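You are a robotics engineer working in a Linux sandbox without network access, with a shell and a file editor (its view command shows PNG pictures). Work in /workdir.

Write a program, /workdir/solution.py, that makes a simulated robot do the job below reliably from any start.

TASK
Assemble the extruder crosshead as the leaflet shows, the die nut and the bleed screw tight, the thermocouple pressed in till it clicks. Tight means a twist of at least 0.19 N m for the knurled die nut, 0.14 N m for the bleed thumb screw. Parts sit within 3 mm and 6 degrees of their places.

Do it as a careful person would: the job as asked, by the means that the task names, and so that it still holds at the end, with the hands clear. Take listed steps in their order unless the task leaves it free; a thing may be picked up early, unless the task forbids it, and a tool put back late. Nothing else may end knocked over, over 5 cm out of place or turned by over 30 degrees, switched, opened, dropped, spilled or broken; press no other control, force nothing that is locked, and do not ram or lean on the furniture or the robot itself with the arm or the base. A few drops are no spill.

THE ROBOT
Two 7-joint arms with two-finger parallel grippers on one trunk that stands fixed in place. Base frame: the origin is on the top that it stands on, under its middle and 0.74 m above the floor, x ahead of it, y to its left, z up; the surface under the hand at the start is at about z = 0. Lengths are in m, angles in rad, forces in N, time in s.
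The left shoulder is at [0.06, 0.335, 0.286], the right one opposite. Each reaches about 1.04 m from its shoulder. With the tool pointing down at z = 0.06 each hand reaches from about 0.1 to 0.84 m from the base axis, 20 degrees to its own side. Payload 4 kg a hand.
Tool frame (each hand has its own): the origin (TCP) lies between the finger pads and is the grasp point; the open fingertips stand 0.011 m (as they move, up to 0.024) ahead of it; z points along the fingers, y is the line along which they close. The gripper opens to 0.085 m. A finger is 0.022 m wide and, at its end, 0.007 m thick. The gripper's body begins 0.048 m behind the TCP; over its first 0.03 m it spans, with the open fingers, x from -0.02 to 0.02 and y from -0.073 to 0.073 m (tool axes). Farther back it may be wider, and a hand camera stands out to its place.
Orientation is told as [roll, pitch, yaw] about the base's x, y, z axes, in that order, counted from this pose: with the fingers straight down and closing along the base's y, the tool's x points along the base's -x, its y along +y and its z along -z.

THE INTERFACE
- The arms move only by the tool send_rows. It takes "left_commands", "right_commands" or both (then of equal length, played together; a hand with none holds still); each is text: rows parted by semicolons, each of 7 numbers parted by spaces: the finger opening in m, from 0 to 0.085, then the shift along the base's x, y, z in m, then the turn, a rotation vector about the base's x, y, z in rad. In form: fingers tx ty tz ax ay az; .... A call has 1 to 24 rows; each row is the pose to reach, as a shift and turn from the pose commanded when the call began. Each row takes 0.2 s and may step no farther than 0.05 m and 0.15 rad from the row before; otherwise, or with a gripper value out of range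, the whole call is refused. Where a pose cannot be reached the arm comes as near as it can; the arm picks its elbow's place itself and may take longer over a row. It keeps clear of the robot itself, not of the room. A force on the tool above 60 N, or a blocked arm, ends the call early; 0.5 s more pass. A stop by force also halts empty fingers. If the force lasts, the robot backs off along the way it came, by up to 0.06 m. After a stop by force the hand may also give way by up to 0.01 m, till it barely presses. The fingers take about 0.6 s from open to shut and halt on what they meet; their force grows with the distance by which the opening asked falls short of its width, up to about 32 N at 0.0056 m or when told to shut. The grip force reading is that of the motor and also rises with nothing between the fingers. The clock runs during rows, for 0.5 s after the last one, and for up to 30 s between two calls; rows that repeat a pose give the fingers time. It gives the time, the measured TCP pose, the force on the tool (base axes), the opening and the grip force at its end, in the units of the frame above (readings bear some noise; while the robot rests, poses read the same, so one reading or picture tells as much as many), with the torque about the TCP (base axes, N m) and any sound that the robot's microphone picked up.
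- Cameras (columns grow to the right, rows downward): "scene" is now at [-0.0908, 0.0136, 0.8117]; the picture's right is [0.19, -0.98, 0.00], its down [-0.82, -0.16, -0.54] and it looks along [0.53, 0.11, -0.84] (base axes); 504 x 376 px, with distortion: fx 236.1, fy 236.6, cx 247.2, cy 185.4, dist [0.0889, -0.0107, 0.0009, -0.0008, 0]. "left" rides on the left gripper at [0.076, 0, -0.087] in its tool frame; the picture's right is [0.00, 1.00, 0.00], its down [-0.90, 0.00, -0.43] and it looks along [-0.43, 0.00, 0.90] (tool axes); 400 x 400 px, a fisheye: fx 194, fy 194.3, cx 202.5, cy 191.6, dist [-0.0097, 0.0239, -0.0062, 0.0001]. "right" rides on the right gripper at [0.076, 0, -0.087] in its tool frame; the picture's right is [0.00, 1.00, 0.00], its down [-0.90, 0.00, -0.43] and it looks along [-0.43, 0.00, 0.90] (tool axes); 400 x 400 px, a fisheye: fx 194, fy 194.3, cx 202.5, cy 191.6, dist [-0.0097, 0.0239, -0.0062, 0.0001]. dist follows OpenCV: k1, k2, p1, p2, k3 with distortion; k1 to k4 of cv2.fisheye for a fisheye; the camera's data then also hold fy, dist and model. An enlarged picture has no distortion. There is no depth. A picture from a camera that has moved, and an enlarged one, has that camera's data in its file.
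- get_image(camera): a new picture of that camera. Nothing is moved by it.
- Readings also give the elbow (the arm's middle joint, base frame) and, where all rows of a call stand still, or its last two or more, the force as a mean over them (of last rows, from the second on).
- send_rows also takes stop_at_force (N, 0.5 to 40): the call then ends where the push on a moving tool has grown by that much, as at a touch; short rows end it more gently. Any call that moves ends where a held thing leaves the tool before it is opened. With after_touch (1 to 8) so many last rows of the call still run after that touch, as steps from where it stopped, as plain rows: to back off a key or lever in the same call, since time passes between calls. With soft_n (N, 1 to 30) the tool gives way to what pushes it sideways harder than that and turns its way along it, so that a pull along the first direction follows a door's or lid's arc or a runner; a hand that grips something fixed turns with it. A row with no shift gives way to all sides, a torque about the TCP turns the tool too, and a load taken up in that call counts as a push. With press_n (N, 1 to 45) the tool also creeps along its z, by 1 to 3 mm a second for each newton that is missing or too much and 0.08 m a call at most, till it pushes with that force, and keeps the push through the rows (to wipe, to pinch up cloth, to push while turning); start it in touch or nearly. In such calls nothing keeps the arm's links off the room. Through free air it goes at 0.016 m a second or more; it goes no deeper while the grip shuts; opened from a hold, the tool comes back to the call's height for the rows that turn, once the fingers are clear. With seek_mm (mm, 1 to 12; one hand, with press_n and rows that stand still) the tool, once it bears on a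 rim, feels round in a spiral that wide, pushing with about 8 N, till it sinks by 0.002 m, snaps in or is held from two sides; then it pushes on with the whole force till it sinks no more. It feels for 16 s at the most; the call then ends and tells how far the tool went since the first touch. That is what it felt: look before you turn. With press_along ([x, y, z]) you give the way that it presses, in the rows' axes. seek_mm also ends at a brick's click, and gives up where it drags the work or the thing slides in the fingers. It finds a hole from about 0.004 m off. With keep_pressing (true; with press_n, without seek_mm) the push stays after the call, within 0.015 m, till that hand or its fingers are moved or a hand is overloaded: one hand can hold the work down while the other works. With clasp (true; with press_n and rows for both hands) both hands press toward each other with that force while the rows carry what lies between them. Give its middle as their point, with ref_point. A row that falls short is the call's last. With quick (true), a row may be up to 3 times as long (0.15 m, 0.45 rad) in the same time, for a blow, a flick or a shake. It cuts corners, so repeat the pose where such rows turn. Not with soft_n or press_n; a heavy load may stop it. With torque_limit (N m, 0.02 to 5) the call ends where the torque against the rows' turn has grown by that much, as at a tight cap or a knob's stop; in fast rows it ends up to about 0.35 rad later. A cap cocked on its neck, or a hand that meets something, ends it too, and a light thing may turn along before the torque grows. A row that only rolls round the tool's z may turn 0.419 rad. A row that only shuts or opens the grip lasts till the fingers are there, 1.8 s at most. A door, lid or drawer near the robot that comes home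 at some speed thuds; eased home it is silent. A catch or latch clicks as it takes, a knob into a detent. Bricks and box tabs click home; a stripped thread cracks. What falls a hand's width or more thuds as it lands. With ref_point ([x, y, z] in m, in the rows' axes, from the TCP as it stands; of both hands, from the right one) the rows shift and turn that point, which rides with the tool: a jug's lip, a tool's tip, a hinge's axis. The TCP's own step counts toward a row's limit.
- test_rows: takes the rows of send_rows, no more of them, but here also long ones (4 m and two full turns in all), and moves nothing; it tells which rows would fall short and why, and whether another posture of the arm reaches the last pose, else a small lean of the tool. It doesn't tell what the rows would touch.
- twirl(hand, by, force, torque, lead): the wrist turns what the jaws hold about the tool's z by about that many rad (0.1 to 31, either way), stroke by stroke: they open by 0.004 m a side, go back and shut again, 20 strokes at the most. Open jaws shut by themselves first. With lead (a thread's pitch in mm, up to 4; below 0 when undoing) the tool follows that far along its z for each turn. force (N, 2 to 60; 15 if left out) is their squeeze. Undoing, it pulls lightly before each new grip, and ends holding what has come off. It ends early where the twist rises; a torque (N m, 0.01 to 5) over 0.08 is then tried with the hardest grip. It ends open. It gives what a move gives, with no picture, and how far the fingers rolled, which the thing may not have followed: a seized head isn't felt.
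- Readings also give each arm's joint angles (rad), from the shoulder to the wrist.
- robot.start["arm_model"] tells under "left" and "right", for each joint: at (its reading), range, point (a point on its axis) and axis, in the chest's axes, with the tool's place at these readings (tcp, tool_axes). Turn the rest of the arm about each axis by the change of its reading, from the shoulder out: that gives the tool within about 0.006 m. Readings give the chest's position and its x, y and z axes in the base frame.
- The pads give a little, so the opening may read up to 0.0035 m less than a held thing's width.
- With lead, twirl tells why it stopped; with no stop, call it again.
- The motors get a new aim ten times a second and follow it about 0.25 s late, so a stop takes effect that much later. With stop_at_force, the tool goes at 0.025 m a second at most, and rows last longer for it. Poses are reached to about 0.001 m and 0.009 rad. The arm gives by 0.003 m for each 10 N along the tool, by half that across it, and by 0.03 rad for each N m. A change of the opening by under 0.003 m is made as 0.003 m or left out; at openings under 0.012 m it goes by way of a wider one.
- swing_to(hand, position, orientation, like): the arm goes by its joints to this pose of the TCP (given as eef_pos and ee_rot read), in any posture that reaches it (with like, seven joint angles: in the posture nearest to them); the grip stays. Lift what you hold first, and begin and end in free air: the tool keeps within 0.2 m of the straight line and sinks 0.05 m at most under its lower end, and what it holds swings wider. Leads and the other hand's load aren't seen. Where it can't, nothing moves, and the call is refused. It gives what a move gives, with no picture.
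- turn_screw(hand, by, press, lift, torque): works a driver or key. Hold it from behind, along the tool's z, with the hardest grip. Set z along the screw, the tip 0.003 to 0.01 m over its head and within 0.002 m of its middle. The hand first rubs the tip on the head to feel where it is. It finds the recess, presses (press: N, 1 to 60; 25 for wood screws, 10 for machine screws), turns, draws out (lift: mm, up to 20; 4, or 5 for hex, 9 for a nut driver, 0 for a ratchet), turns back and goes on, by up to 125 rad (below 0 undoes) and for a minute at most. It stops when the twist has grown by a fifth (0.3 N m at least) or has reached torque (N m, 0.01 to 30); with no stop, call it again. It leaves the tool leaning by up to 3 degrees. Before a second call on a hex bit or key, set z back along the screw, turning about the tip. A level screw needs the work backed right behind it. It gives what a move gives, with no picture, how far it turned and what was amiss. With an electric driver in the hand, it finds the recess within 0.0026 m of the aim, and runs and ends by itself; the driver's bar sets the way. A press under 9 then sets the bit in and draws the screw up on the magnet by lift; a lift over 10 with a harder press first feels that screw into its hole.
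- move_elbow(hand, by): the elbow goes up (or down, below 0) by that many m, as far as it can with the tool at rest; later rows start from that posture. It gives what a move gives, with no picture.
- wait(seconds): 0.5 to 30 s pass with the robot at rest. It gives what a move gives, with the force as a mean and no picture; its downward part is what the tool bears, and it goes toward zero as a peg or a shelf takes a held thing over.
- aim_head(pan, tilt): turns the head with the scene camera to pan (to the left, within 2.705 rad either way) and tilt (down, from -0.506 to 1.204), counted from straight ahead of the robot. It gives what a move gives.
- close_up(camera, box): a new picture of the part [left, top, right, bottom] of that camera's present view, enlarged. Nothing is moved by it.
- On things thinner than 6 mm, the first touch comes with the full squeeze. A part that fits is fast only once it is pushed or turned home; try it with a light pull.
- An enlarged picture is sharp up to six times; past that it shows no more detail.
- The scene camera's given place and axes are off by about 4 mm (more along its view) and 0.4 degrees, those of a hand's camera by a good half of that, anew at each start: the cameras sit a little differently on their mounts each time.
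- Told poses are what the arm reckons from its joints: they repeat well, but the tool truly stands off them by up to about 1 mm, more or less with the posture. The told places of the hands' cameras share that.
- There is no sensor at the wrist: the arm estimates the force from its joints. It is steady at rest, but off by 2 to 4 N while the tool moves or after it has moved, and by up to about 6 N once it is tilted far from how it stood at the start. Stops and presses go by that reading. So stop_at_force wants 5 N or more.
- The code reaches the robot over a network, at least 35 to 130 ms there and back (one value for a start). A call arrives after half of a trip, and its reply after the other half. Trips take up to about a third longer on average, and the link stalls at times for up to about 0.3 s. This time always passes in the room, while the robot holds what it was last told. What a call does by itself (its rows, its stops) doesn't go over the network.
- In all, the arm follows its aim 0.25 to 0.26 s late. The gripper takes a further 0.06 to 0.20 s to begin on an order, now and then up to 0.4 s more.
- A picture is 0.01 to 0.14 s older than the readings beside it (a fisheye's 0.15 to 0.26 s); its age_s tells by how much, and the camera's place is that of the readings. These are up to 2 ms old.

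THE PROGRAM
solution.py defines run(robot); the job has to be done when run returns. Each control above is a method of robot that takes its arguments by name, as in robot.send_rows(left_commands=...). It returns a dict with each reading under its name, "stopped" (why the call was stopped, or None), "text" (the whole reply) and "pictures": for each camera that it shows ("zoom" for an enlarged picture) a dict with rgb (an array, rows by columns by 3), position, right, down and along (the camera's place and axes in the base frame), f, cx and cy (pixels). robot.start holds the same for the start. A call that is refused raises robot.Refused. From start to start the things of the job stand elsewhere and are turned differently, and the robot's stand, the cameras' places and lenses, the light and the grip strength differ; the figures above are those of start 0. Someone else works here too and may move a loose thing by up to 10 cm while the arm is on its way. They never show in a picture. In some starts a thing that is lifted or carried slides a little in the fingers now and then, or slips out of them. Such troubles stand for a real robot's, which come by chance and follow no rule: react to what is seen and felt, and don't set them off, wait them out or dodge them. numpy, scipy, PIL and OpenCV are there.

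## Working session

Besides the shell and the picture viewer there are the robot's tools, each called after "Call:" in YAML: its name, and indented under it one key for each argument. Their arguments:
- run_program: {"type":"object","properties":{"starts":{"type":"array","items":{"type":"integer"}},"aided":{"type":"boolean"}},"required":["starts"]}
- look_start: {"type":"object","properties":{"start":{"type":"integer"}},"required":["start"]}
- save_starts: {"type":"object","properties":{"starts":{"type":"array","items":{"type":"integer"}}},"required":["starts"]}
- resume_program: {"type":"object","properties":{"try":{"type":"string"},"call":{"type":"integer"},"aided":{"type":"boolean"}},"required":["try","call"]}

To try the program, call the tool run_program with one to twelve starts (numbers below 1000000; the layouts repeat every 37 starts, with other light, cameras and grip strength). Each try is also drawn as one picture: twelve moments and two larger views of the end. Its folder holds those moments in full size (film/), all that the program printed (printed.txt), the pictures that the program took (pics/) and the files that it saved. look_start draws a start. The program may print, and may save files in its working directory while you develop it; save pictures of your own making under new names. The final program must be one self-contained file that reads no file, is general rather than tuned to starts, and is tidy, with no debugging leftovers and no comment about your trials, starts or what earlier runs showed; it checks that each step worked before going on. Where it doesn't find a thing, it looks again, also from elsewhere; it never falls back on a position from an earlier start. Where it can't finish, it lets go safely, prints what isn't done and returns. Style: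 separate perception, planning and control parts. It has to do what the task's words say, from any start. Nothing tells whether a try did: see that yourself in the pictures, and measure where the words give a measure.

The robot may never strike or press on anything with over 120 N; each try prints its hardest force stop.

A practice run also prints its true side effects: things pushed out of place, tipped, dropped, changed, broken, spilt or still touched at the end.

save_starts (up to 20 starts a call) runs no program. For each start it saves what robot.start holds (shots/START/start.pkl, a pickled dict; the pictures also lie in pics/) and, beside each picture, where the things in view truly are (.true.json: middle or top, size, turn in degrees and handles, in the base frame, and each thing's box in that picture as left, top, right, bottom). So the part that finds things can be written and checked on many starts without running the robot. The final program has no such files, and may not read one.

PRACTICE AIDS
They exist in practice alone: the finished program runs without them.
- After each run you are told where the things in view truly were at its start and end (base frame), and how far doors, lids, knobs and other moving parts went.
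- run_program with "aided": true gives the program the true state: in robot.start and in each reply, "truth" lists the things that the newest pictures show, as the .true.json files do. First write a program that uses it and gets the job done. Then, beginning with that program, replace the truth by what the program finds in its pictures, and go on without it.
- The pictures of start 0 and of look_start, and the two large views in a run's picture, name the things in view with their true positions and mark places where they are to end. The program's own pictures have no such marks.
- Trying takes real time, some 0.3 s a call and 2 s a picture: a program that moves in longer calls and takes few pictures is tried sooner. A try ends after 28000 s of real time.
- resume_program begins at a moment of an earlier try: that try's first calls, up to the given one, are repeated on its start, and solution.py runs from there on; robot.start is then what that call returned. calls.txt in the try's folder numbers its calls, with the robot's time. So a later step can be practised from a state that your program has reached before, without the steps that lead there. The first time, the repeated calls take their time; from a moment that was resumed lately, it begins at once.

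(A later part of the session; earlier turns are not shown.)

```bash
cd /workdir; cat src/p1b_models.py; cat src/p1c_robot.py
```

```text
# ======================================================================================
# Models: the parts and the bench (sizes in mm)
# ======================================================================================

ALONG_X = turn(EY, np.pi / 2)
HEATER_HOLES = [(x, y) for x in (-35, 35) for y in (-35, 35)]

# The crosshead's frame lies on the bench under its bore: x toward the bleed block, y to the wall.
CROSSHEAD = Shape(
    Block((-135, 112), (-58, 58), (0, 8.3), "blue"),
    Block((-48, 48), (-48, 48), (8.3, 66), "steel"),
    Block((-128, -48), (-27, 27), (8.3, 62), "steel"),
    Block((48, 100), (-18, 18), (8.3, 56), "steel"),
    rod(29.5, -140, -128, "steel", (0, 0, 40.3), ALONG_X),
    Lathed(["steel", (0, 66), (21.25, 66), (21.25, 81), (20.2, 82), (16.3, 82), (15.4, 80.5), "hole", (0, 80.5)]),
    *(rod(5.5, 8.3, 14.5, "steel", (x, y, 0)) for x in (-120, 97) for y in (-45, 45)),
    *(spot(6.35, (x, y, 66)) for x, y in HEATER_HOLES),
    spot(3.1, (-68, 0, 62)),
    spot(4.2, (82, 0, 56)),
    Block((-108.35, -99.65), (-20.3, 20.3), (62, 62.02), "hole"))

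RACK_HOLES = [*((x, -24, 6.35) for x in (-72, -24, 24, 72)), (72, 24, 4.2), (24, 24, 6.2), (-24, 24, 3.1)]
RACK = Shape(
    Block((-96, 96), (-52, 52), (0, 24), "cream"),
    *(spot(radius, (x, y, 24)) for x, y, radius in RACK_HOLES),
    Block((-76.35, -67.65), (3.7, 44.3), (24, 24.02), "hole"))
RACK_PLACE = frame((-0.285, -0.006, 0))

# The heights at which a loose part may rest: that of its underside, and that of the surface round it.
LOW_LEVELS = ((0, 0), (8.3, 8.3), (24, 24), (6, 24))
HIGH_LEVELS = ((56, 56), (62, 62), (66, 66))

MAT = Block((-655, 645), (-350, 500), (-30, 0))
WALL = Shape(Block((-1500, 1500), (490, 600), (0, 540), "wall"),
             *(Block((side * 640, side * 730), (370, 520), (0, 900), "wall") for side in (-1, 1)))

LEAFLET = Shape(
    Block((-210.5, 210.5), (0, 1.5), (0, 305), "paper", frame((0, -0.096, 0), turn(EX, -0.52))),
    Block((-210.5, 210.5), (-94, 96), (0, 2), "paper"),
    *(Block((x - 1, x + 1), (0.573 * top - 94, 74), (0, top), "paper") for x in (-126, 126) for top in (110, 230)),
    printed=True)
BEHIND_LEAFLET = Shape(Block((-200, 200), (-75, 300), (-20, 100)))
# Until the leaflet is found, the arms keep out of the whole space before the wall where it may stand.
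LEAFLET_ZONE = Shape(Block((-380, 380), (110, 490), (0, 270), "paper"), printed=True)


@dataclass(eq=False)
class Kind:
    """A kind of part. Its frame is at the middle of its underside, z up as it is fitted."""
    name: str
    shape: Shape
    count: int
    tilts: tuple        # tilts of its axis, in degrees, at which it can rest on the bench
    widths: tuple       # (width along y, lowest z, highest z) of each stretch that the pads can grip
    depths: tuple = ()  # the same along x, for a part that is not round
    weight: float = 0.5     # N

    @property
    def round(self):
        return not self.depths

    @cached_property
    def height(self):
        return self.shape.skin(2 * MM)[:, 2].max()

    @cached_property
    def foot(self):
        """The radius of its lower end."""
        points = self.shape.skin(2 * MM)
        return np.linalg.norm(points[points[:, 2] < 10 * MM, :2], axis=1).max()

    @lru_cache(maxsize=None)
    def rests(self):
        """Its poses at rest on the bench, with its middle over the origin."""
        turns = [turn(EY, np.radians(tilt)) for tilt in self.tilts]
        if not self.round:
            turns.append(turn(EY, np.pi / 2) @ turn(EZ, np.pi / 2))
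        return [frame((*(-R[:2, 2] * self.height / 2), -(self.shape.skin(2 * MM) @ R[2]).min()), R) for R in turns]

    def steady_rests(self):
        """The rests in which it is safe to set it down: on a broad end or on its side."""
        def steady(rest):
            points = placed(rest, self.shape.skin(2 * MM))
            return np.linalg.norm(points[points[:, 2] < 0.3 * MM, :2], axis=1).max() > 4 * MM
        return [rest for rest in self.rests() if steady(rest)]


HEATER = Kind("cartridge heater", Shape(Lathed([
    "steel", (0, 0), (5.1, 0), (6.1, 1), (6.1, 41), "ceramic", (8.4, 41), (8.4, 59.5), (7.9, 60), (2.9, 60),
    "brass", (2.9, 65.6), (2.5, 66), (0, 66)])),
    4, (0, 87), ((12, 1, 41), (16.7, 41, 60)))
SLIDE = Kind("screen slide", Shape(
    Block((-4, 4), (-20, 20), (0, 47), "steel"), Block((-5.3, 5.3), (-18.3, 18.3), (47, 63), "red"),
    Block((-7, 7), (-18.3, 18.3), (48.5, 61.3), "red"), Block((-5.3, 5.3), (-20, 20), (48.5, 61.3), "red"),
    spot(15, (4, 0, 19), "brass", ALONG_X), spot(15, (-4, 0, 19), "brass", ALONG_X.T)),
    1, (0, 86, 180), ((40, 0, 63),), ((8, 0, 47), (14.1, 47, 63)), weight=1.2)
THERMOCOUPLE = Kind("thermocouple", Shape(Lathed([
    "steel", (0, 0.2), (1.9, 0.2), (3, 1.2), (3, 18.3), (8, 18.3), (8, 31.6), (7, 32.5),
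    "yellow", (7, 51), (6, 52.1), (0, 52.1)])),
    1, (0, 93, 180), ((15.6, 18, 32), (14.1, 32, 52)))
SCREW = Kind("bleed screw", Shape(Lathed([
    "brass", (0, 0), (3, 0), (3.9, 1), (3.9, 13), (7, 13), (7, 18), (12.6, 18), (12.6, 30.4), (12, 31), (0, 31)])),
    1, (0, 65, 90, 180), ((7.8, 1, 13), (14, 13, 18), (25.8, 18, 31)))
CARTRIDGE = Kind("flow cartridge", Shape(Lathed([
    "steel", (0, 0), (14, 0), (15, 1), (15, 12), "black", (15, 14), "steel", (15, 26.2), "black", (15, 35),
    "steel", (15, 67), (13.9, 68), (7.2, 68), (6.2, 67), "hole", (0, 67)])),
    1, (0, 90, 180), ((30, 0, 68),), weight=3.5)
TIP = Kind("guide tip", Shape(Lathed([
    "brass", (0, 0), (4.9, 0), (5.9, 1), (5.9, 19), (7.9, 19), (7.9, 28), (2, 40.3), (0, 40.3)])),
    1, (0, 88), ((11.8, 1, 19), (15.8, 19, 28)))
CUP = Kind("die cup", Shape(Lathed([
    "black", (10, 12), (15.3, 12), (15.3, 1), (16.3, 0), (19, 0), (19, 33.2), (18.2, 34), (12, 34), (11.3, 33.2),
    (11.3, 28), (10, 28), (10, 12)])),
    1, (0, 90, 180), ((38.1, 0, 34),), weight=2)
DIE = Kind("extrusion die", Shape(Lathed([
    "steel", (2.4, 6), (6, 0), (11, 0), (11, 6), (8, 6), (8, 17), (7, 18), (2.4, 18), "hole", (2.4, 6)])),
    1, (0, 103, 180), ((21.8, 0, 6), (16, 6, 17)))
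RING = Kind("thrust ring", Shape(Lathed([
    "copper", (8.4, 0.8), (9.2, 0), (17.2, 0), (18, 0.8), (18, 8.2), (17.2, 9), (9.2, 9), (8.4, 8.2), (8.4, 0.8)])),
    1, (0, 90), ((36, 0, 9),))
NUT = Kind("die nut", Shape(Lathed([
    "hole", (11.9, 57), (22, 57), (22, 0), "gunmetal", (26, 0), (27, 1), (27, 62.2), (26, 63), (11.9, 63),
    (11.9, 57)])),
    1, (0, 90, 180), ((53.9, 0, 63),), weight=4.5)
KINDS = (HEATER, SLIDE, THERMOCOUPLE, SCREW, CARTRIDGE, TIP, CUP, DIE, RING, NUT)


@dataclass(eq=False)
class Part(Body):
    kind: Kind
    floor: float = 0.0
    grain: float = np.inf   # the pixel size of the picture in which it was found
    quality: float = 0.0    # how well it matched there

    @property
    def axis(self):
        return self.pose[:3, 2]

    @property
    def lowest(self):
        return self.skin(2 * MM)[:, 2].min()

    def resembles(self, part, distance):
        """Whether another part is of the same kind, points the same way, and lies within some distance."""
        return (part.kind is self.kind and angle_between(part.axis, self.axis) < 0.3
                and np.linalg.norm(part.middle - self.middle) < distance)


@dataclass(eq=False)
class Seat:
    """Where a part belongs on the crosshead (mm)."""
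    kind: Kind
    place: tuple        # of the part's underside, when it is home
    mouth: float        # how far above that it first meets its hole's rim
    clear: float        # how far above that it is clear of all that it goes over
    thread: float = 0   # how far above that it rests on its thread
    lead: float = 0     # of that thread
    twist: float = 0    # N m to which it is screwed tight
    push: float = 0     # N with which it is pressed till it clicks

    def part(self, crosshead):
        """The part at home."""
        return Part(self.kind.shape, crosshead.pose @ frame(np.array(self.place) * MM), self.kind)


# The steps, in the leaflet's order.
SEATS = (*(Seat(HEATER, (x, y, 26), 40, 40) for x, y in HEATER_HOLES),
         Seat(SLIDE, (-104, 0, 22), 40, 40),
         Seat(THERMOCOUPLE, (-68, 0, 44), 18, 18, push=20),
         Seat(SCREW, (82, 0, 43), 13, 13, thread=8, lead=1.35, twist=0.22),
         Seat(CARTRIDGE, (0, 0, 26), 56, 56),
         Seat(TIP, (0, 0, 74.5), 19.5, 19.5),
         Seat(CUP, (0, 0, 82), 12, 34),
         Seat(DIE, (0, 0, 110), 6, 6),
         Seat(RING, (0, 0, 116), 12, 12),
         Seat(NUT, (0, 0, 69), 13, 59, thread=8, lead=2, twist=0.3))


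# ======================================================================================
# Models: the robot (sizes in mm)
# ======================================================================================

FINGERS_DOWN = np.diag([-1.0, 1.0, -1.0])
HAND_CAMERA = frame((0.076, 0, -0.087), np.c_[EY, (-0.902, 0, -0.432), (-0.432, 0, 0.902)])
PAD_LENGTH, PAD_WIDTH, WIDEST = 37.5 * MM, 22 * MM, 85 * MM

TRUNK = Body(Shape(
    rod(50, 0, 42),
    Block((-45, 40), (-34, 34), (42, 90)),
    Block((-79, 72), (-31, 31), (88, 104)),
    rod(33, 74, 106, at=(-79, 0, 0)),
    rod(21, 106, 122, at=(-79, 0, 0)),
    Block((-30, 16), (-22, 22), (0, 640), pose=frame((0, 0, 0.1), turn(EY, -0.19)))), np.eye(4))
HEAD = Body(Shape(rod(90, 700, 930, at=(-115, 0, 0))), np.eye(4))


def tip_reach(width):
    """How far the fingertips stand ahead of the TCP at an opening."""
    return np.sqrt((57 * MM) ** 2 - (width / 2 - 5.2 * MM) ** 2) - 32.7 * MM


@lru_cache(maxsize=None)
def hand_shape(opening_mm):
    """The gripper with its camera, in the tool frame."""
    half, tip = opening_mm / 2, tip_reach(opening_mm * MM) / MM
    link = np.array([0, 54 - half - 16, -80 - tip + 44])
    lean = frame(np.array([0, half + 16, tip - 44]) * MM, turn(EX, np.arctan2(-link[1], link[2])))
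    fingers = [solid for side in (frame(), frame(axes=turn(EZ, np.pi))) for solid in (
        Block((-11, 11), (half, half + 6.5), (tip - 37.5, tip), pose=side),
        Block((-11, 11), (half + 6.5, half + 14), (tip - 44, tip - 6), pose=side),
        Block((-18, 18), (-14, 14), (-2, np.linalg.norm(link) + 12), pose=side @ lean))]
    return Shape(*fingers, Block((-20, 20), (-42, 42), (-100, -48)), rod(38, -200, -100),
                 Block((-56, -30), (-17, 17), (-122, -84)), Block((36, 100), (-14, 14), (-120, -90)),
                 Block((0, 80), (-45, 45), (-175, -133)))


@lru_cache(maxsize=None)
def hand_points(opening_mm):
    """Points on the gripper's surface, closest together on the fingers."""
    return np.vstack([placed(solid.pose, solid.skin(8 * MM if k in (0, 1, 3, 4) else 19 * MM))
                      for k, solid in enumerate(hand_shape(opening_mm).solids)])


@lru_cache(maxsize=None)
def hand_corners(shut_mm, open_mm):
    """The foremost corners of the pads as they grip, and of the open gripper's pieces."""
    blocks = [*hand_shape(shut_mm).solids[0:4:3], *hand_shape(open_mm).solids]
    return np.vstack([placed(block.pose, block.half * np.array([(x, y, -1 if block.pose[2, 2] < 0 else 1)
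                                                                for x in (-1, 1) for y in (-1, 1)]))
                      for block in blocks if isinstance(block, Block)])


class Arm:
    """The kinematics of one arm, and its links as chains of balls."""
    # Each ball: the two points of the chain that it lies between, how far along, and its radius.
    BALLS = ([(1, 3, share, 0.058) for share in (0.15, 0.3, 0.45, 0.6, 0.75, 0.88)] + [(3, 5, 0, 0.072)]
             + [(3, 5, share, 0.05) for share in (0.2, 0.4, 0.6, 0.8)] + [(5, 7, 0, 0.06), (5, 7, 0.17, 0.05),
                                                                           (5, 7, 0.33, 0.042)])
    RADII = np.array([ball[3] for ball in BALLS])
    SWIVELS = np.radians([0, -20, 20, -40, 40, -60, 60, -80, 80])

    def __init__(self, model, chest):
        self.low, self.high = np.array(model["range"]).T
        points = np.array([*model["point"], model["tcp"]]) + chest
        axes, tool = np.array(model["axis"]), np.array(model["tool_axes"]).T
        for j in range(6, -1, -1):
            back = turn(unit(axes[j]), -model["at"][j])
            points[j + 1:] = points[j] + (points[j + 1:] - points[j]) @ back.T
            axes[j + 1:], tool = axes[j + 1:] @ back.T, back @ tool
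        self.points, self.axes, self.tool = points, np.round(axes), tool
        self.shoulder = np.array([*points[0, :2], points[1, 2]])
        self.upper, self.fore, self.hand = np.diff(points[[1, 3, 5, 7], 2])
        self.column = Body(Shape(rod(48, 0, 160), rod(64, 160, 345)), frame(self.shoulder * (1, 1, 0)))

    def forward(self, joints):
        """For each posture: the joints' places followed by the TCP's, the tool's axes, the joints' axes."""
        joints = np.atleast_2d(joints)
        rotation = np.tile(np.eye(3), (len(joints), 1, 1))
        places, axes = np.tile(self.points, (len(joints), 1, 1)), np.empty((len(joints), 7, 3))
        for j in range(7):
            axes[:, j] = rotation @ self.axes[j]
            rotation = rotation @ turn(self.axes[j], joints[:, j])
            places[:, j + 1] = places[:, j] + rotation @ (self.points[j + 1] - self.points[j])
        return places, rotation @ self.tool, axes

    def tool_pose(self, joints):
        places, rotation, _ = self.forward(joints)
        return frame(places[0, 7], rotation[0])

    def balls(self, places):
        return np.stack([places[:, a] + share * (places[:, b] - places[:, a]) for a, b, share, _ in self.BALLS], 1)

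    def bodies(self, joints, opening, tool=None):
        """The whole arm: its column, which is broad along the shoulder's axis, its links, and its hand
        at the tool's pose, if that is known better than from the joints."""
        places, rotation, axes = self.forward(joints)
        foot, across = self.shoulder * (1, 1, 0) / MM, axes[0, 1]
        column = [rod(48, 0, 160, at=foot), *(rod(48, 160, 335, at=foot + side * across) for side in (-17, 17))]
        ends = (self.shoulder, places[0, 3], places[0, 5], places[0, 5] + 0.12 * rotation[0, :, 2])
        links = [rod(radius, begin, np.linalg.norm(b - a) / MM + over, at=a / MM, axes=axes_along(b - a))
                 for a, b, radius, begin, over in zip(ends, ends[1:], (60, 56, 48), (45, -50, -50), (55, 45, 0))]
        return [Body(Shape(*column), np.eye(4)), Body(Shape(*links), np.eye(4)),
                Body(hand_shape(round(opening / MM)), frame(places[0, 7], rotation[0]) if tool is None else tool)]

    def follow(self, joints, poses, steps=5):
        """The postures that the given ones slide into to reach the poses, and whether each got there."""
        joints = np.array(np.atleast_2d(joints), float)
        for _ in range(steps):
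            places, rotation, axes = self.forward(joints)
            error = np.c_[poses[..., :3, 3] - places[:, 7],
                          Rotation.from_matrix(poses[..., :3, :3] @ rotation.transpose(0, 2, 1)).as_rotvec()]
            slopes = np.concatenate([np.cross(axes, places[:, 7:] - places[:, :7]), axes], 2)
            damped = slopes.transpose(0, 2, 1) @ slopes + 1e-5 * np.eye(6)
            step = (slopes @ np.linalg.solve(damped, error[..., None]))[..., 0]
            joints += step / np.maximum(1, np.abs(step).max(1) / 0.4)[:, None]
        return joints, (np.linalg.norm(error, axis=1) < 0.002) & self.comfortable(joints)

    def strides(self, start, end):
        """A swing cut into pieces along each of which the tool keeps near the straight line."""
        path = self.forward(np.linspace(start, end, 9))[0][:, 7]
        astray = np.linalg.norm(path - np.linspace(path[0], path[-1], 9), axis=1).max()
        if astray < 0.15 and path[:, 2].min() > path[[0, -1], 2].min() - 0.03:
            return [end]
        return self.strides(start, (start + end) / 2) + self.strides((start + end) / 2, end)

    def comfortable(self, joints):
        """Whether each posture keeps off the joints' limits and off a straight elbow."""
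        return ((joints > self.low + 0.09) & (joints < self.high - 0.09)).all(-1) & (joints[..., 3] > 0.3)

    def postures(self, poses):
        """Postures that nearly reach a stack of poses, with the elbow swivelled out of its highest
        place by various angles. Returns each one's pose number, joints and swivel."""
        number, swivel = (grid.ravel() for grid in np.meshgrid(np.arange(len(poses)), self.SWIVELS))
        span = poses[number, :3, 3] - self.hand * poses[number, :3, 2] - self.shoulder
        cosine = ((span * span).sum(1) - self.upper ** 2 - self.fore ** 2) / (2 * self.upper * self.fore)
        bend, span = np.arccos(np.clip(cosine, -1, 1)), unit(span)
        up = unit(EZ - span * span[:, 2:])
        out = np.cos(swivel)[:, None] * up + np.sin(swivel)[:, None] * np.cross(span, up)
        lift = np.arctan2(self.fore * np.sin(bend), self.upper + self.fore * cosine)[:, None]
        z, y = np.cos(lift) * span + np.sin(lift) * out, np.cross(out, span)
        upper = np.stack([np.cross(y, z), y, z], 2)
        wrist = (upper @ turn(EY, bend)).transpose(0, 2, 1) @ poses[number, :3, :3] @ self.tool.T

        def euler(m, s):
            return np.c_[np.arctan2(s * m[:, 1, 2], s * m[:, 0, 2]), s * np.arccos(np.clip(m[:, 2, 2], -1, 1)),
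                         np.arctan2(s * m[:, 2, 1], -s * m[:, 2, 0])]

        joints = np.vstack([np.c_[euler(upper, s), bend, euler(wrist, t)]
                            for s in (1, -1) for t in (1, -1)]) * self.axes.sum(1)
        keep = self.comfortable(joints)
        return np.tile(number, 4)[keep], joints[keep], np.tile(swivel, 4)[keep]
```

```bash
cd /workdir; cat src/p5_plan.py
```

```text
# ======================================================================================
# Planning: free space and routes
# ======================================================================================

LOOKOUT = 25 * MM       # clearances are told apart up to this
TRAVEL_ROOM = 14 * MM   # wanted all along a swing
TALLEST = 70 * MM       # swings stay above any loose part, be it known or not
JOINT_LEVERS = np.array([0.7, 0.7, 0.6, 0.6, 0.35, 0.35, 0.12])


def effort(start, end):
    """The cost of moving between postures."""
    change = np.abs(end - start)
    return 0.25 * change.max(-1) + 0.1 * change.sum(-1)


class Space:
    """Where one arm may go while the other stands still."""

    def __init__(self, arm, things, bulky, other_arm, shunned=(), dead_ends=(), berth=8 * MM):
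        self.arm, self.shunned, self.dead_ends = arm, shunned, dead_ends
        bodies = [*things, *bulky, *other_arm, TRUNK, HEAD]
        margins = [0] * len(things) + [berth] * len(bulky) + [5 * MM, 15 * MM, 15 * MM][:len(other_arm)] + [4 * MM] * 2
        self.others = Obstacles(bodies, margins)
        self.with_column = Obstacles([*bodies, arm.column], margins + [8 * MM])

    def room(self, points, radii=0.0, own_column=True):
        """How far each point, or a ball round it, stays from everything."""
        gaps = (self.with_column if own_column else self.others).distance(points, LOOKOUT + np.max(radii))
        return np.minimum(np.minimum(gaps, points[..., 2]) - radii, LOOKOUT)

    def arm_room(self, joints):
        """How far the links stay from everything in each posture, the arm's own hand included."""
        places, rotation, _ = self.arm.forward(joints)
        balls, radii = self.arm.balls(places), self.arm.RADII
        hand = placed(frame(places[:, 7], rotation), np.array([(0, 0, -0.01), (0.04, 0, -0.1), (0.04, 0, -0.16)]))
        to_itself = np.linalg.norm(hand[:, :, None] - balls[:, None, :6], axis=3).min((1, 2)) - 0.125
        return np.minimum.reduce([self.room(balls[:, :6], radii[:6], own_column=False).min(1),
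                                  self.room(balls[:, 6:], radii[6:]).min(1), to_itself])

    def whole_room(self, joints, points):
        """The same with the hand and what it holds, given as points in the tool frame."""
        places, rotation, _ = self.arm.forward(joints)
        points = placed(frame(places[:, 7], rotation), points)
        return np.minimum(self.arm_room(joints), np.minimum(self.room(points), points[..., 2] - TALLEST).min(1))

    def passes(self, start, end, points):
        """Whether the straight way between two postures is clear; its ends may be in tighter places."""
        shares = np.linspace(0, 1, int(np.abs(end - start) @ JOINT_LEVERS / 0.03) + 3)
        rooms = self.whole_room(start + shares[:, None] * (end - start), points)
        travelled = shares * (np.abs(end - start) @ JOINT_LEVERS)
        eased = np.minimum(rooms[0] + 0.05 * travelled, rooms[-1] + 0.05 * travelled[::-1]) - 2 * MM
        return bool((rooms >= np.minimum(eased, TRAVEL_ROOM)).all())

    def steps(self, joints, points, random):
        """Random postures near a given one, mostly higher, that have more room or room enough."""
        sizes = random.uniform(0.15, 1, (48, 1))
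        raising = random.uniform(0, 1, (48, 1)) * (0, -joints[1], 0, 1 - joints[3], 0, 0, 0)
        stirs = sizes * (raising + random.normal(0, 0.3, (48, 7)))
        lifts = sizes[:20] * (0.22 * EZ + random.normal(0, 0.08, (20, 3)))
        lifted = self.arm.follow(joints + 0.5 * stirs[:20], shifted(self.arm.tool_pose(joints), lifts), 3)[0]
        found = np.vstack([joints, lifted, joints + stirs[20:]])
        rooms = self.whole_room(found, points)
        return found[self.arm.comfortable(found) & (rooms > min(rooms[0] + MM, TRAVEL_ROOM + 2 * MM))]

    def route(self, start, end, points):
        """Postures to swing through, one after the other, or None if no clear way is found.
        Clear ways branch out from both ends until two of them meet."""
        if self.passes(start, end, points):
            return [end]
        random, trees = np.random.default_rng(len(self.dead_ends)), ([[start]], [[end]])
        for side, whim in zip((1, 0) * 120, np.geomspace(0.2, 3, 240)):
            growing, opposite = trees[side], trees[1 - side]
            way, tips = growing[int(len(growing) * random.uniform() ** 0.5)], np.array([way[-1] for way in opposite])
            steps = self.steps(way[-1], points, random)
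            heights = self.arm.forward(steps)[0][:, 7, 2]
            costs = effort(steps[:, None], tips).min(1) - heights.clip(0, 0.6) + random.uniform(0, whim, len(steps))
            for step in islice((step for step in steps[costs.argsort()[:4]] if self.passes(way[-1], step, points)), 1):
                growing.append([*way, step])
                for k in effort(step, tips).argsort()[:3]:
                    if self.passes(step, tips[k], points):
                        return self.shortened([*way, step, *opposite[k][::-1]][::1 - 2 * side], points)
        return None

    def shortened(self, way, points):
        """The postures of a way after its first, less those that it can do without."""
        if len(way) < 2:
            return []
        farthest = next((k for k in range(len(way) - 1, 1, -1) if self.passes(way[0], way[k], points)), 1)
        return [way[farthest], *self.shortened(way[farthest:], points)]

    def rolls(self, joints, tools, stroke, room):
        """Whether the arm stays clear as the tool rolls either way from each posture."""
        ends = [self.arm.follow(joints, tools @ frame(axes=turn(EZ, angle)), 7) for angle in (-stroke, stroke)]
        return np.all([reached & (self.arm_room(rolled) > room) for rolled, reached in ends], axis=0)

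    def mishaps(self, tools):
        """For each tool pose, how often something has gone wrong near it."""
        return sum((np.linalg.norm(tools[:, :3, 3] - pose[:3, 3], axis=1) < 0.03)
                   & (np.abs(tools[:, :3, :3] - pose[:3, :3]).max((1, 2)) < 0.35) for pose in self.shunned)

    def reaching(self, poses):
        """The postures that reach a stack of poses with the links clear: pose numbers, joints, costs."""
        numbers, joints, swivels = self.arm.postures(poses)
        if not len(numbers):
            return numbers, joints, swivels
        rooms = self.arm_room(joints)
        slack = np.minimum(joints - self.arm.low, self.arm.high - joints).min(1)
        costs = (0.5 * swivels ** 2 + 30 * (LOOKOUT - rooms).clip(0) + 2 * (0.4 - slack).clip(0)
                 + 2 * (0.5 - np.abs(joints[:, 5])).clip(0) + (0.8 - joints[:, 3]).clip(0) + (np.abs(joints[:, 2]) > 2))
        keep = rooms > 6 * MM
        return numbers[keep], joints[keep], costs[keep]


# ======================================================================================
# Planning: grips, and the legs by which a part gets to its seat
# ======================================================================================

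STEEPEST = np.radians(68)   # the most that the tool leans from the upright near the bench
STROKES = np.radians((90, 60, 35))  # how far the wrist rolls either way to screw a part in, as room allows
PAD_FRICTION = 13           # N m that the pads bear about their closing line, for each m of contact
TAKING_GAP, LEAVING_GAP = 6 * MM, 4 * MM    # between each open pad and the part


@dataclass(eq=False)
class Grip:
    pose: np.ndarray    # of the tool, in the part's frame
    width: float
    cost: float = 0.0
    rough: bool = False     # the part may turn as the pads shut
    strain: float = 0.0     # the torque of the part's weight when it is held level, over what the pads bear

    def tool_at(self, part, near):
        """The tool's pose with this grip on a part, spun about the part's axis to be near another pose."""
        spin = part.pose[:3, :3].T @ near[:3, :3] @ self.pose[:3, :3].T
        angle = np.arctan2(spin[1, 0] - spin[0, 1], spin[0, 0] + spin[1, 1])
        angle = angle if part.kind.round else np.pi * np.round(angle / np.pi)
        return part.pose @ frame(axes=turn(EZ, angle)) @ self.pose

    def opening(self, gap):
        return min(round((self.width + 2 * gap) / MM), round(WIDEST / MM))

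    def corners(self, gap):
        """The corners of the shut fingertips and of the open hand, in the part's frame."""
        return placed(self.pose, hand_corners(self.opening(0), self.opening(gap)))


@lru_cache(maxsize=None)
def grips(kind):
    """The ways in which the pads can hold a part across its axis, grouped by the fingers' pitch.
    At some pitches the hand's camera sees the part only end on, which counts against them."""
    found = defaultdict(list)
    heights, skin = np.arange(0, kind.height, 0.5 * MM) + 0.25 * MM, kind.shape.skin(4 * MM)
    for spin, stretches in ((0, kind.widths), (np.pi / 2, kind.depths))[:2 - kind.round]:
        widths = sum(width * MM * ((heights > low * MM) & (heights < high * MM)) for width, low, high in stretches)
        for pitch in range(-165, 181, 15):
            axes = turn(EZ, spin) @ turn(EY, np.radians(pitch)) @ FINGERS_DOWN
            _, across, along = (skin @ axes).T
            depths, step = ((8,), MM) if pitch % 180 == 0 else ((-6, -4, -2, 1, 4, 8), 3 * MM)
            # The fingertips reach `depth` mm past the point of the part's axis at `level`.
            for depth, level in product(depths, np.arange(-6 * MM, kind.height + 8 * MM, step)):
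                ahead, aside = (heights - level) * axes[2, 2] - depth * MM, np.abs((heights - level) * axes[2, 0])
                inset = np.minimum.reduce([-ahead, ahead + PAD_LENGTH, PAD_WIDTH / 2 - aside])
                width = widths[inset > -1.5 * MM].max(initial=0)
                touched = heights[(inset > 0) & (widths == width)]
                contact = 0.5 * MM * len(touched)
                inside = level * axes[2, 2] + depth * MM - along
                among_links = (inside > PAD_LENGTH) & (np.abs(across) > min(width / 2 + MM, 10 * MM))
                if width and contact >= 5 * MM and not among_links.any() and inside.max() < 55 * MM:
                    cost = (100 * max(0, 16 * MM - contact) + 0.5 * (width < widths.max() - 3 * MM)
                            + 0.02 * (8 - depth) + 8 * max(0, inside.max() - 22 * MM) + 0.6 * (pitch in (30, 45)))
                    pose = frame(level * EZ + (depth * MM - tip_reach(width)) * axes[:, 2], axes)
                    strain = kind.weight * abs(touched.mean() - kind.height / 2) / (PAD_FRICTION * contact)
                    found[pitch, spin].append(Grip(pose, width, cost, strain=strain))
    return tuple(map(tuple, found.values()))


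def pinches(part):
    """Rough grips for moving a part as it lies: the pads shut level, end to end or askew."""
    groups, skin = [], part.skin(3 * MM)
    heading, top = np.arctan2(part.axis[1], part.axis[0]), skin[:, 2].max()
    for skew, side, lean in product((90, 0, 25, -25, 45, -45), (0, 180), np.radians((0, 20, -20, 35, -35, 50, -50))):
        level = turn(EZ, heading + np.radians(skew + side))
        axes, group = level @ turn(EY, lean) @ FINGERS_DOWN, []
        height = max(part.lowest + 2.5 * MM, top - 25 * MM) + PAD_WIDTH / 2 * abs(np.sin(lean))
        for aside in np.array([0, 4, -4, 8, -8, 14, -14]) * MM:
            tips = np.r_[part.middle[:2], height] + aside * level[:, 0]
            x, y, z = ((skin - tips) @ axes).T
            touched, swept = ((np.abs(x) < PAD_WIDTH / 2 + margin) & (z < margin) for margin in (-2 * MM, 3 * MM))
            width = np.ptp(y[swept]) if touched.any() else np.inf
            if width < WIDEST - 8 * MM and np.ptp(y[touched]) > (width - 2 * MM if skew == 90 else width / 2):
                reach = tip_reach(width if skew == 90 else 0)
                tool = frame(tips + axes @ (0, y[swept].max() - width / 2, -reach), axes)
                cost = 1 + 0.01 * (abs(skew) % 90) + 40 * abs(aside)
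                group.append(Grip(inverse(part.pose) @ tool, width, cost, True))
        groups += [tuple(group)] * bool(group)
    return tuple(groups)


def upright(part):
    """A round part stood straight on the middle of its underside."""
    return part.moved(frame(part.pose[:3, 3]))


def turning_grip(kind):
    """The grip from above on a part's head."""
    width, low, _ = np.array(kind.widths[-1]) * MM
    return Grip(frame((max(low + MM, kind.height - 18 * MM) + tip_reach(width)) * EZ, FINGERS_DOWN), width)


def pushing_grip(kind):
    """Shut fingers, just over a part's top."""
    return Grip(frame((kind.height + 4 * MM + tip_reach(0)) * EZ, FINGERS_DOWN), 0)


def next_spot(misses, closing):
    """The level shift, from where a hole was thought to be, at which it is likeliest to be found after
    some misses. A held part's place is known best along the line on which the fingers close."""
    across = unit(np.cross(closing, EZ))
    spots = slides(np.c_[across, np.cross(across, EZ)], 4.2 * MM)
    odds = np.exp(-((spots @ across / (2.2 * MM)) ** 2 + (spots @ closing / (1.1 * MM)) ** 2))
    for miss in misses:
        odds *= 1 - 0.95 * np.exp(-(np.linalg.norm(spots - miss, axis=1) / (1.1 * MM)) ** 4)
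    return spots[odds.argmax()]


@dataclass(eq=False)
class Stop:
    """How one hand gets at a part: down from a hover to the tool's pose, and back the same way."""
    tool: np.ndarray
    hover: np.ndarray
    joints: np.ndarray  # at the hover
    cost: float

    @property
    def way(self):
        return unit((self.hover - self.tool)[:3, 3])


@dataclass(eq=False)
class Station:
    """A pose of a part at which a hand may take or leave it; a round part may be spun about its axis."""
    part: Part
    spaces: dict
    gap: float              # between each open pad and the part
    rise: float = 0.1       # from the part's pose to the hover
    enclosed: bool = False  # the part can only come and go along its axis
    stroke: float = 0.0     # how far the tool has to be free to roll either way
    leeway: float = 0.0     # given up of the clearance that the fingers should have

    def __post_init__(self):
        spins = np.radians(range(0, 360, 15 if self.part.kind.round else 180))
        self.frames, self.itself, self.known = self.part.pose @ frame(axes=turn(EZ, spins)), Obstacles([self.part]), {}

    def leaning(self, grip):
        """For each spin, the cost of how the tool would lean with this grip."""
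        roll, down = grip.pose[:3, 1:3].T @ self.frames[:, 2, :3].T
        lean = np.arccos(np.clip(-down, -1, 1))
        return np.where((lean < STEEPEST) & (np.abs(roll) < 0.55), 0.9 * lean ** 1.5 + 2 * np.abs(roll), np.inf)

    def costs(self, group):
        """For each of some like grips and each spin, the cost of leaning, of tight corners, and of how
        hard the part's weight tries to turn it between the pads."""
        if group not in self.known:
            costs = np.tile(self.leaning(group[0]), (len(group), 1))
            usable = np.isfinite(costs[0])
            corners = placed(self.frames[usable], np.array([grip.corners(self.gap) for grip in group])[:, None])
            rooms = np.minimum(self.spaces["left"].others.distance(corners, 4 * MM), corners[..., 2]).min(2)
            costs[:, usable] += np.where(rooms + self.leeway > 1.4 * MM, 150 * (4 * MM - rooms), np.inf)
            strains = np.array([[grip.strain] for grip in group]) * np.hypot(*self.part.axis[:2])
            self.known[group] = costs + np.where(strains < 0.4, 2 * strains, np.inf)
        return self.known[group]

    def stops(self, hand, grip):
        """The ways in which a hand can use a grip here."""
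        if (hand, grip) not in self.known:
            tools = self.frames @ grip.pose
            ways = [np.tile(self.part.axis if self.enclosed else EZ, (len(tools), 1))]
            if not self.enclosed and (tools[:, 2, 2] > -0.99).any():
                ways.append(unit(0.15 * EZ - tools[:, :3, 2]))
            found = (self.stops_along(self.spaces[hand], grip, tools, way) for way in ways)
            self.known[hand, grip] = next((stops for stops in found if stops), [])
        return self.known[hand, grip]

    def handiest(self, hand, grip, joints, weight=1.0):
        """The stops, first those that are cheap and near a posture."""
        return sorted(self.stops(hand, grip), key=lambda stop: stop.cost + weight * effort(joints, stop.joints))

    def usable(self, joints, more_grips=()):
        """Whether some hand can get at the part here."""
        return bool(best_leg(self, self, joints, more_grips=more_grips))

    def crowding(self, space, grip, tool, way):
        """The cost of how near the hand and its load come to things between a tool pose and its hover."""
        points, load = hand_points(grip.opening(self.gap)), local(grip.pose, self.part.shape.skin(6 * MM))
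        path = shifted(tool, np.array([0, 0.12, 0.3, 0.5, 0.75, 1])[:, None] * self.rise * way)
        swept = placed(path[:2], points)
        if min(space.room(swept).min(), self.itself.distance(swept, 2 * MM).min()) + self.leeway < MM:
            return np.inf
        rolled = tool @ frame(axes=turn(EZ, self.stroke * np.array([-1, -0.5, 0.5, 1])))
        hand_rooms = space.room(placed(np.vstack([rolled, path[2:]]) if self.stroke else path[2:], points)).min(1)
        load_rooms = space.room(placed(path[-1 if self.enclosed else 1:], load)).min(1)
        if hand_rooms.min() + self.leeway < 2 * MM or min(hand_rooms[-1], load_rooms[-1]) + self.leeway < 8 * MM:
            return np.inf
        resting = placed(tool, load)
        if load_rooms.min() < min(space.room(resting[resting[:, 2] > 4 * MM]).min(), 2 * MM) - MM:
            return np.inf
        return 80 * max(0, 10 * MM - min(space.room(swept[0, swept[0, :, 2] > 12 * MM]).min(), hand_rooms.min()))

    def stops_along(self, space, grip, tools, ways):
        costs = self.costs((grip,))[0] + 2.5 * space.mishaps(tools)
        tools, ways, costs = (values[np.isfinite(costs)] for values in (tools, ways, costs))
        spins, joints, strains = space.reaching(tools)
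        for spin in np.unique(spins):
            costs[spin] += self.crowding(space, grip, tools[spin], ways[spin])
        costs = costs[spins] + strains + self.stroke * (np.abs(joints[:, 6]) - 0.6).clip(0)
        order = np.argsort(costs)[:min(80, np.isfinite(costs).sum())]
        if not len(order):
            return []
        spins, joints, costs, hovers = spins[order], joints[order], costs[order], shifted(tools, self.rise * ways)
        above, reached = space.arm.follow(joints, hovers[spins], 4)
        reached &= (space.arm_room(above) > 10 * MM) & (np.abs(above - joints).max(1) < 0.9)
        costs += 3 * sum(np.abs(above - posture)[:, :4].max(1) < 0.5 for posture in space.dead_ends)
        if self.stroke:
            reached &= space.rolls(joints, tools[spins], self.stroke, 20 * MM)
        return [Stop(tools[spin], hovers[spin], posture, cost)
                for spin, posture, cost in zip(spins[reached], above[reached], costs[reached])]


@dataclass(eq=False)
class Leg:
    """One hand takes a part at one station and leaves it at the next."""
    hand: str
    grip: Grip
    pick: Stop
    target: Station
    cost: float


def best_leg(source, target, joints, patience=6, more_grips=()):
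    """The cheapest leg between two stations for arms that stand in the given postures, or None."""
    def bound(group):
        return source.leaning(group[0]).min() + target.leaning(group[0]).min() + min(grip.cost for grip in group)

    best = None
    for group in sorted(grips(source.part.kind) + more_grips, key=bound):
        if bound(group) + 1.2 >= (best.cost if best else np.inf):
            break
        bounds = source.costs(group).min(1) + target.costs(group).min(1) + [grip.cost for grip in group]
        for number, hand in product(np.argsort(bounds)[:min(patience, np.isfinite(bounds).sum())], joints):
            grip = group[number]
            picks = not (best and best.grip in group and best.grip is not grip) and source.stops(hand, grip)
            places = picks and target.stops(hand, grip)
            if places:
                here, there = (np.array([stop.joints for stop in stops]) for stops in (picks, places))
                onward = (effort(here[:, None], there) + [stop.cost for stop in places]).min(1)
                costs = grip.cost + effort(joints[hand], here) + [stop.cost for stop in picks] + onward
                if not best or costs.min() < best.cost:
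                    best = Leg(hand, grip, picks[costs.argmin()], target, costs.min())
    return best


def first_leg(source, seat, rests, joints):
    """The first leg from a part's place to its seat; by way of rests on the bench if one leg is too awkward."""
    @lru_cache(maxsize=None)
    def plan(start, legs):
        if legs == 1:
            leg = best_leg(start, seat, joints)
            return leg and (leg.cost, leg)
        plans = []
        for rest in rests():
            onward = rest is not start and plan(rest, legs - 1)
            leg = onward and best_leg(start, rest, joints, patience=2)
            if leg:
                plans.append((leg.cost + onward[0], leg))
            if len(plans) == 3:
                break
        return min(plans, key=lambda found: found[0], default=None)

    best = plan(source, 1)
    if best or (source.usable(joints) and seat.usable(joints)):
        for legs in (2, 3):
            if not best or best[0] > 7 * (legs - 1):
                best = min(filter(None, (best, plan(source, legs))), key=lambda found: found[0], default=None)
```

```bash
cd /workdir; cat src/p6_planner.py src/p9_job.py
```

```text
@dataclass(eq=False)
class Outlook:
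    """A place for a hand's camera."""
    camera: np.ndarray
    joints: np.ndarray
    cost: float


class Planner:
    """Plans for either hand in the scene as it is known, with the other hand parked."""

    def __init__(self, arms, scene):
        self.arms, self.scene = arms, scene
        self.shunned = []                   # the tool poses at which something went wrong
        self.dead_ends = defaultdict(list)  # for each hand, the postures to which no way was found
        self.stands = [TRUNK, *(arm.column for arm in arms.values())]

    def space(self, hand, other_joints, without=None):
        other_arm = self.arms[other(hand)].bodies(other_joints, WIDEST)
        return Space(self.arms[hand], self.scene.things(without), self.scene.bulky(), other_arm,
                     self.shunned, self.dead_ends[hand])

    def parked(self, hand, joints):
        """A high posture out of the head's view. It leans away from a seat that is close by, or else
        outward once the other arm has been short of room."""
        arm = self.arms[hand]
        side, roll = np.sign(arm.shoulder[1]), np.clip(joints[hand][6], -2.8, 2.8)
        x, y = min(((seat.part(self.scene.crosshead).middle - arm.shoulder)[:2] for seat in SEATS), key=np.linalg.norm)
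        away = [(np.arctan2(y, x), -0.45, side * 1.5)] if np.hypot(x, y) < 0.17 else []
        leans = (0.4, 0.1, -0.3) if self.dead_ends[other(hand)] else (-0.3, 0.1)
        shoulders = away + [(side * bearing, lean, 0) for bearing in (0.7, 0.35, 0, -0.3) for lean in leans]
        choice = np.array([(bearing * arm.axes[0, 2], lean, twist * arm.axes[2, 2], 1 - lean * (not twist),
                            0, 1.5, roll) for bearing, lean, twist in shoulders])
        rooms = Space(arm, [], self.scene.bulky(), [], berth=0.04).whole_room(choice, hand_points(85))
        return choice[rooms.round(3).argmax()]

    def spaces(self, joints, without=None):
        return {hand: self.space(hand, self.parked(other(hand), joints), without) for hand in HANDS}

    def at_part(self, part, joints):
        """The station at which a loose part is taken."""
        in_hole = part.axis[2] > 0.9 and self.scene.sunk(part) > 2 * MM
        return Station(part, self.spaces(joints, part), TAKING_GAP, enclosed=in_hole)

    def at_seat(self, seat, spaces):
        part = seat.part(self.scene.crosshead)
        return Station(part, spaces, LEAVING_GAP, max(seat.clear * MM + 0.03, 0.1 - part.pose[2, 3]), enclosed=True)

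    def at_rests(self, kind, spaces, without=None):
        """Stations at which a part may be set down on the bench."""
        poses = [frame(spot, turn(EZ, yaw)) @ rest for spot in self.free_spots(without) for rest in kind.steady_rests()
                 for yaw in np.radians(range(0, 360, 360 if kind.round and abs(rest[2, 2]) > 0.99 else 45))]
        return [Station(Part(kind.shape, pose, kind), spaces, TAKING_GAP) for pose in poses]

    def free_spots(self, without):
        """A few places on the bench, seen to be empty, that suit both hands."""
        spots = self.scene.places()[self.scene.seen]
        room = Obstacles([*self.scene.screens(without), *self.stands]).distance(spots + 0.02 * EZ, 0.12)
        stretch = np.array([np.linalg.norm((spots - arm.shoulder)[:, :2], axis=1) for arm in self.arms.values()])
        merit = 2 * room - (np.abs(stretch - 0.47) - 0.08).clip(0).sum(0) - 0.5 * (spots[:, 0] < 0.1)
        merit[(room < 0.05) | (self.scene.inset(spots) < 0.08)] = -np.inf
        chosen = []
        while len(chosen) < 3 and np.isfinite(merit.max()):
            chosen.append(spots[merit.argmax()])
            merit[np.linalg.norm(spots - chosen[-1], axis=1) < 0.12] = -np.inf
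        return chosen

    def leg(self, part, seat, joints):
        """The next leg that brings a part toward its seat, or None."""
        source = self.at_part(part, joints)
        rests = lru_cache(lambda: self.at_rests(part.kind, source.spaces, part))
        return first_leg(source, self.at_seat(seat, source.spaces), rests, joints)

    def shifting(self, part, joints):
        """A leg that takes a part to a free place as it lies, if need be with a rough grip; or None."""
        source, rough = self.at_part(part, joints), pinches(part)
        if not source.usable(joints, rough):
            return None
        rest = shifted(part.pose, -np.r_[part.middle[:2], part.lowest])
        places = (replace(part, pose=frame(spot, turn(EZ, yaw)) @ rest, floor=0.0)
                  for spot in self.free_spots(None) for yaw in np.radians(range(0, 360, 45)))
        legs = (best_leg(source, Station(place, source.spaces, TAKING_GAP), joints, 3, rough) for place in places)
        return min(islice(filter(None, legs), 6), key=lambda leg: leg.cost, default=None)

    def clearing(self, part, seat, joints):
        """For a part that has no way to its seat: it or a part in its way, and a leg to a free place; or None."""
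        station = self.at_seat(seat, self.spaces(joints, part))
        crowded = (part if station.usable(joints) else station.part).middle
        for near in sorted(self.scene.loose, key=lambda near: level_distance(near.middle, crowded)):
            if level_distance(near.middle, crowded) < 0.13 and (leg := self.shifting(near, joints)):
                return near, leg
        return None

    def from_above(self, part, grip, joints, strokes=(0.0,)):
        """The best hand and stop for a grip on a part at its seat, and the first of some strokes by
        which there is room to roll the tool."""
        for stroke in strokes:
            station = Station(part, self.spaces(joints, part), TAKING_GAP, 0.09, True, stroke)
            ways = [(hand, stop, stroke) for hand in HANDS for stop in station.stops(hand, grip)]
            if ways:
                return min(ways, key=lambda way: way[1].cost + effort(joints[way[0]], way[1].joints))
        raise Trouble(f"neither hand can get over the {part.kind.name}")

    def outlooks(self, hand, target, distance, joints):
        """Places from which a hand's camera has a clear sight of a point, the handiest first."""
        arm, space = self.arms[hand], self.spaces(joints)[hand]
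        cameras = []
        for bearing, dip in product(np.radians(range(0, 360, 20)), np.radians((85, 65, 50, 35))):
            along = np.array([np.cos(dip) * np.cos(bearing), np.cos(dip) * np.sin(bearing), -np.sin(dip)])
            right = np.array([-np.sin(bearing), np.cos(bearing), 0])
            cameras.append(frame(target - distance * along, np.c_[right, np.cross(along, right), along]))
        tools = np.array(cameras) @ inverse(HAND_CAMERA)
        numbers, postures, costs = space.reaching(tools)
        costs = costs + effort(joints[hand], postures) + 2 * (0.9 + np.array(cameras)[numbers, 2, 2]).clip(0)
        points = placed(tools, hand_points(85))
        free = (space.room(points).min(1) > 20 * MM) & (points[..., 2].min(1) > 0.11)
        screens = [*self.scene.bulky(), *self.stands]
        around = target + 0.025 * np.array([EX, -EX, EY, -EY, EZ])
        for k in np.argsort(costs):
            if free[numbers[k]]:
                free[numbers[k]], camera = False, cameras[numbers[k]]
                if not any(body.hides(around, camera[:3, 3]).any() for body in screens):
                    yield Outlook(camera, arm.follow(postures[k], tools[numbers[k]])[0][0], costs[k])


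# ======================================================================================
# The job: the leaflet's steps
# ======================================================================================

ATTEMPTS = 16


class Job:
    """Does the steps in their order, each until it is seen, heard or felt to be done."""

    def __init__(self, rig, scene):
        self.rig, self.scene = rig, scene
        self.planner = Planner(rig.arms, scene)
        self.pilot = Pilot(rig, self.planner)
        self.lookout = Lookout(rig, self.pilot, self.planner, scene)
        self.handler = Handler(rig, self.pilot, self.planner, scene)

    def prepare(self):
        for _ in range(3):
            try:
                self.lookout.begin()
                return self.lookout.survey()
            except Trouble as trouble:
                print(f"Looking over the bench: {trouble}.")
        raise Trouble("the bench could not be measured")

    def complete(self, seat):
        self.planner.shunned.clear()
        self.planner.dead_ends.clear()
        patience = ATTEMPTS
        while patience > 0:
            patience -= 1
            try:
                if seat not in self.scene.fitted:
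                    self.advance(seat)
                if seat in self.scene.fitted and self.fasten(seat):
                    return
            except Trouble as trouble:
                print(f"Fitting the {seat.kind.name}: {trouble}.")
                patience -= 4 * isinstance(trouble, Lost)
                with suppress(Trouble):
                    self.recover(seat)
        raise Trouble(f"the {seat.kind.name} could not be fitted")

    def advance(self, seat):
        """Takes a part one leg of the way to its seat."""
        self.handler.put_aside()
        part, leg = self.next_leg(seat)
        self.handler.take(part, leg)
        if not leg.grip.rough:
            self.handler.regard()
        if leg.target.enclosed:
            self.handler.insert(seat, leg.target)
            self.confirm(seat)
        else:
            self.handler.set_down(leg.target)

    def next_leg(self, seat):
        """A part to take next and its leg: toward the seat, or else to where there is more room."""
        parts = self.lookout.find(seat.kind)
        if not parts:
            raise Lost("it is nowhere to be seen")
        parts.sort(key=lambda part: level_distance(part.middle, self.scene.crosshead.middle))
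        for part in parts:
            if leg := self.planner.leg(part, seat, self.rig.joints):
                return part, leg
        for part in parts:
            if clearing := self.planner.clearing(part, seat, self.rig.joints):
                return clearing
        for part in parts:
            self.scene.loose.remove(part)
        self.lookout.look_at(parts[0].middle)
        raise Trouble("no way was found to grip it where it seems to lie")

    def confirm(self, seat, least=0.4):
        """Counts a part as fitted if it is seen at its seat; else it is loose again, or lost."""
        hand, target, astray = self.pilot.at_work, seat.part(self.scene.crosshead).middle + 0.01 * EZ, []
        self.scene.fitted.pop(seat, None)
        for view in chain([self.rig.close_up(hand, target, 0.15)], self.lookout.views_round(hand, target, 0.2, 0.15)):
            part, height = self.scene.seated(view, seat, least)
            if height < (seat.thread + 2) * MM and angle_between(part.axis, EZ) < 0.08:
                self.scene.fitted[seat] = part
                return
            astray += [part] * bool(part)
        self.scene.loose += astray[1:2]
        raise Trouble("it does not sit in its place")

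    def fasten(self, seat):
        """Does what a fitted part still needs; whether it is fast."""
        if seat.twist:
            return self.handler.screw_in(seat)
        return not seat.push or self.rig.clicks or self.handler.click_in(seat)

    def recover(self, seat):
        """Empties the hand, and looks for a part that went astray: at its seat and under the hand."""
        under = self.rig.tool(self.pilot.at_work)[:3, 3] * (1, 1, 0) + 0.02 * EZ
        self.handler.put_aside()
        at_seat = level_distance(under, seat.part(self.scene.crosshead).middle) < 0.04
        if seat in self.scene.fitted or (at_seat and seat.kind in self.scene.missing()):
            with suppress(Trouble):
                self.confirm(seat, 0.4 if seat in self.scene.fitted else 0.62)
        if seat.kind in self.scene.missing():
            self.lookout.look_at(under)

    def leave(self):
        """Lets go of what is held and takes the hands clear."""
        with suppress(Trouble):
            self.handler.put_aside()
        for hand in (self.pilot.at_work, other(self.pilot.at_work)):
            with suppress(Trouble):
                self.pilot.park(hand)


def run(robot):
    rig, job, steps = Rig(robot), None, list(SEATS)
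    try:
        job = Job(rig, find_bench(rig))
        job.prepare()
        while steps:
            job.complete(steps[0])
            steps.pop(0)
    except Trouble as trouble:
        print(f"Stopped: {trouble}. Not done: {', '.join(seat.kind.name for seat in steps)}.")
    finally:
        if job:
            job.leave()
```

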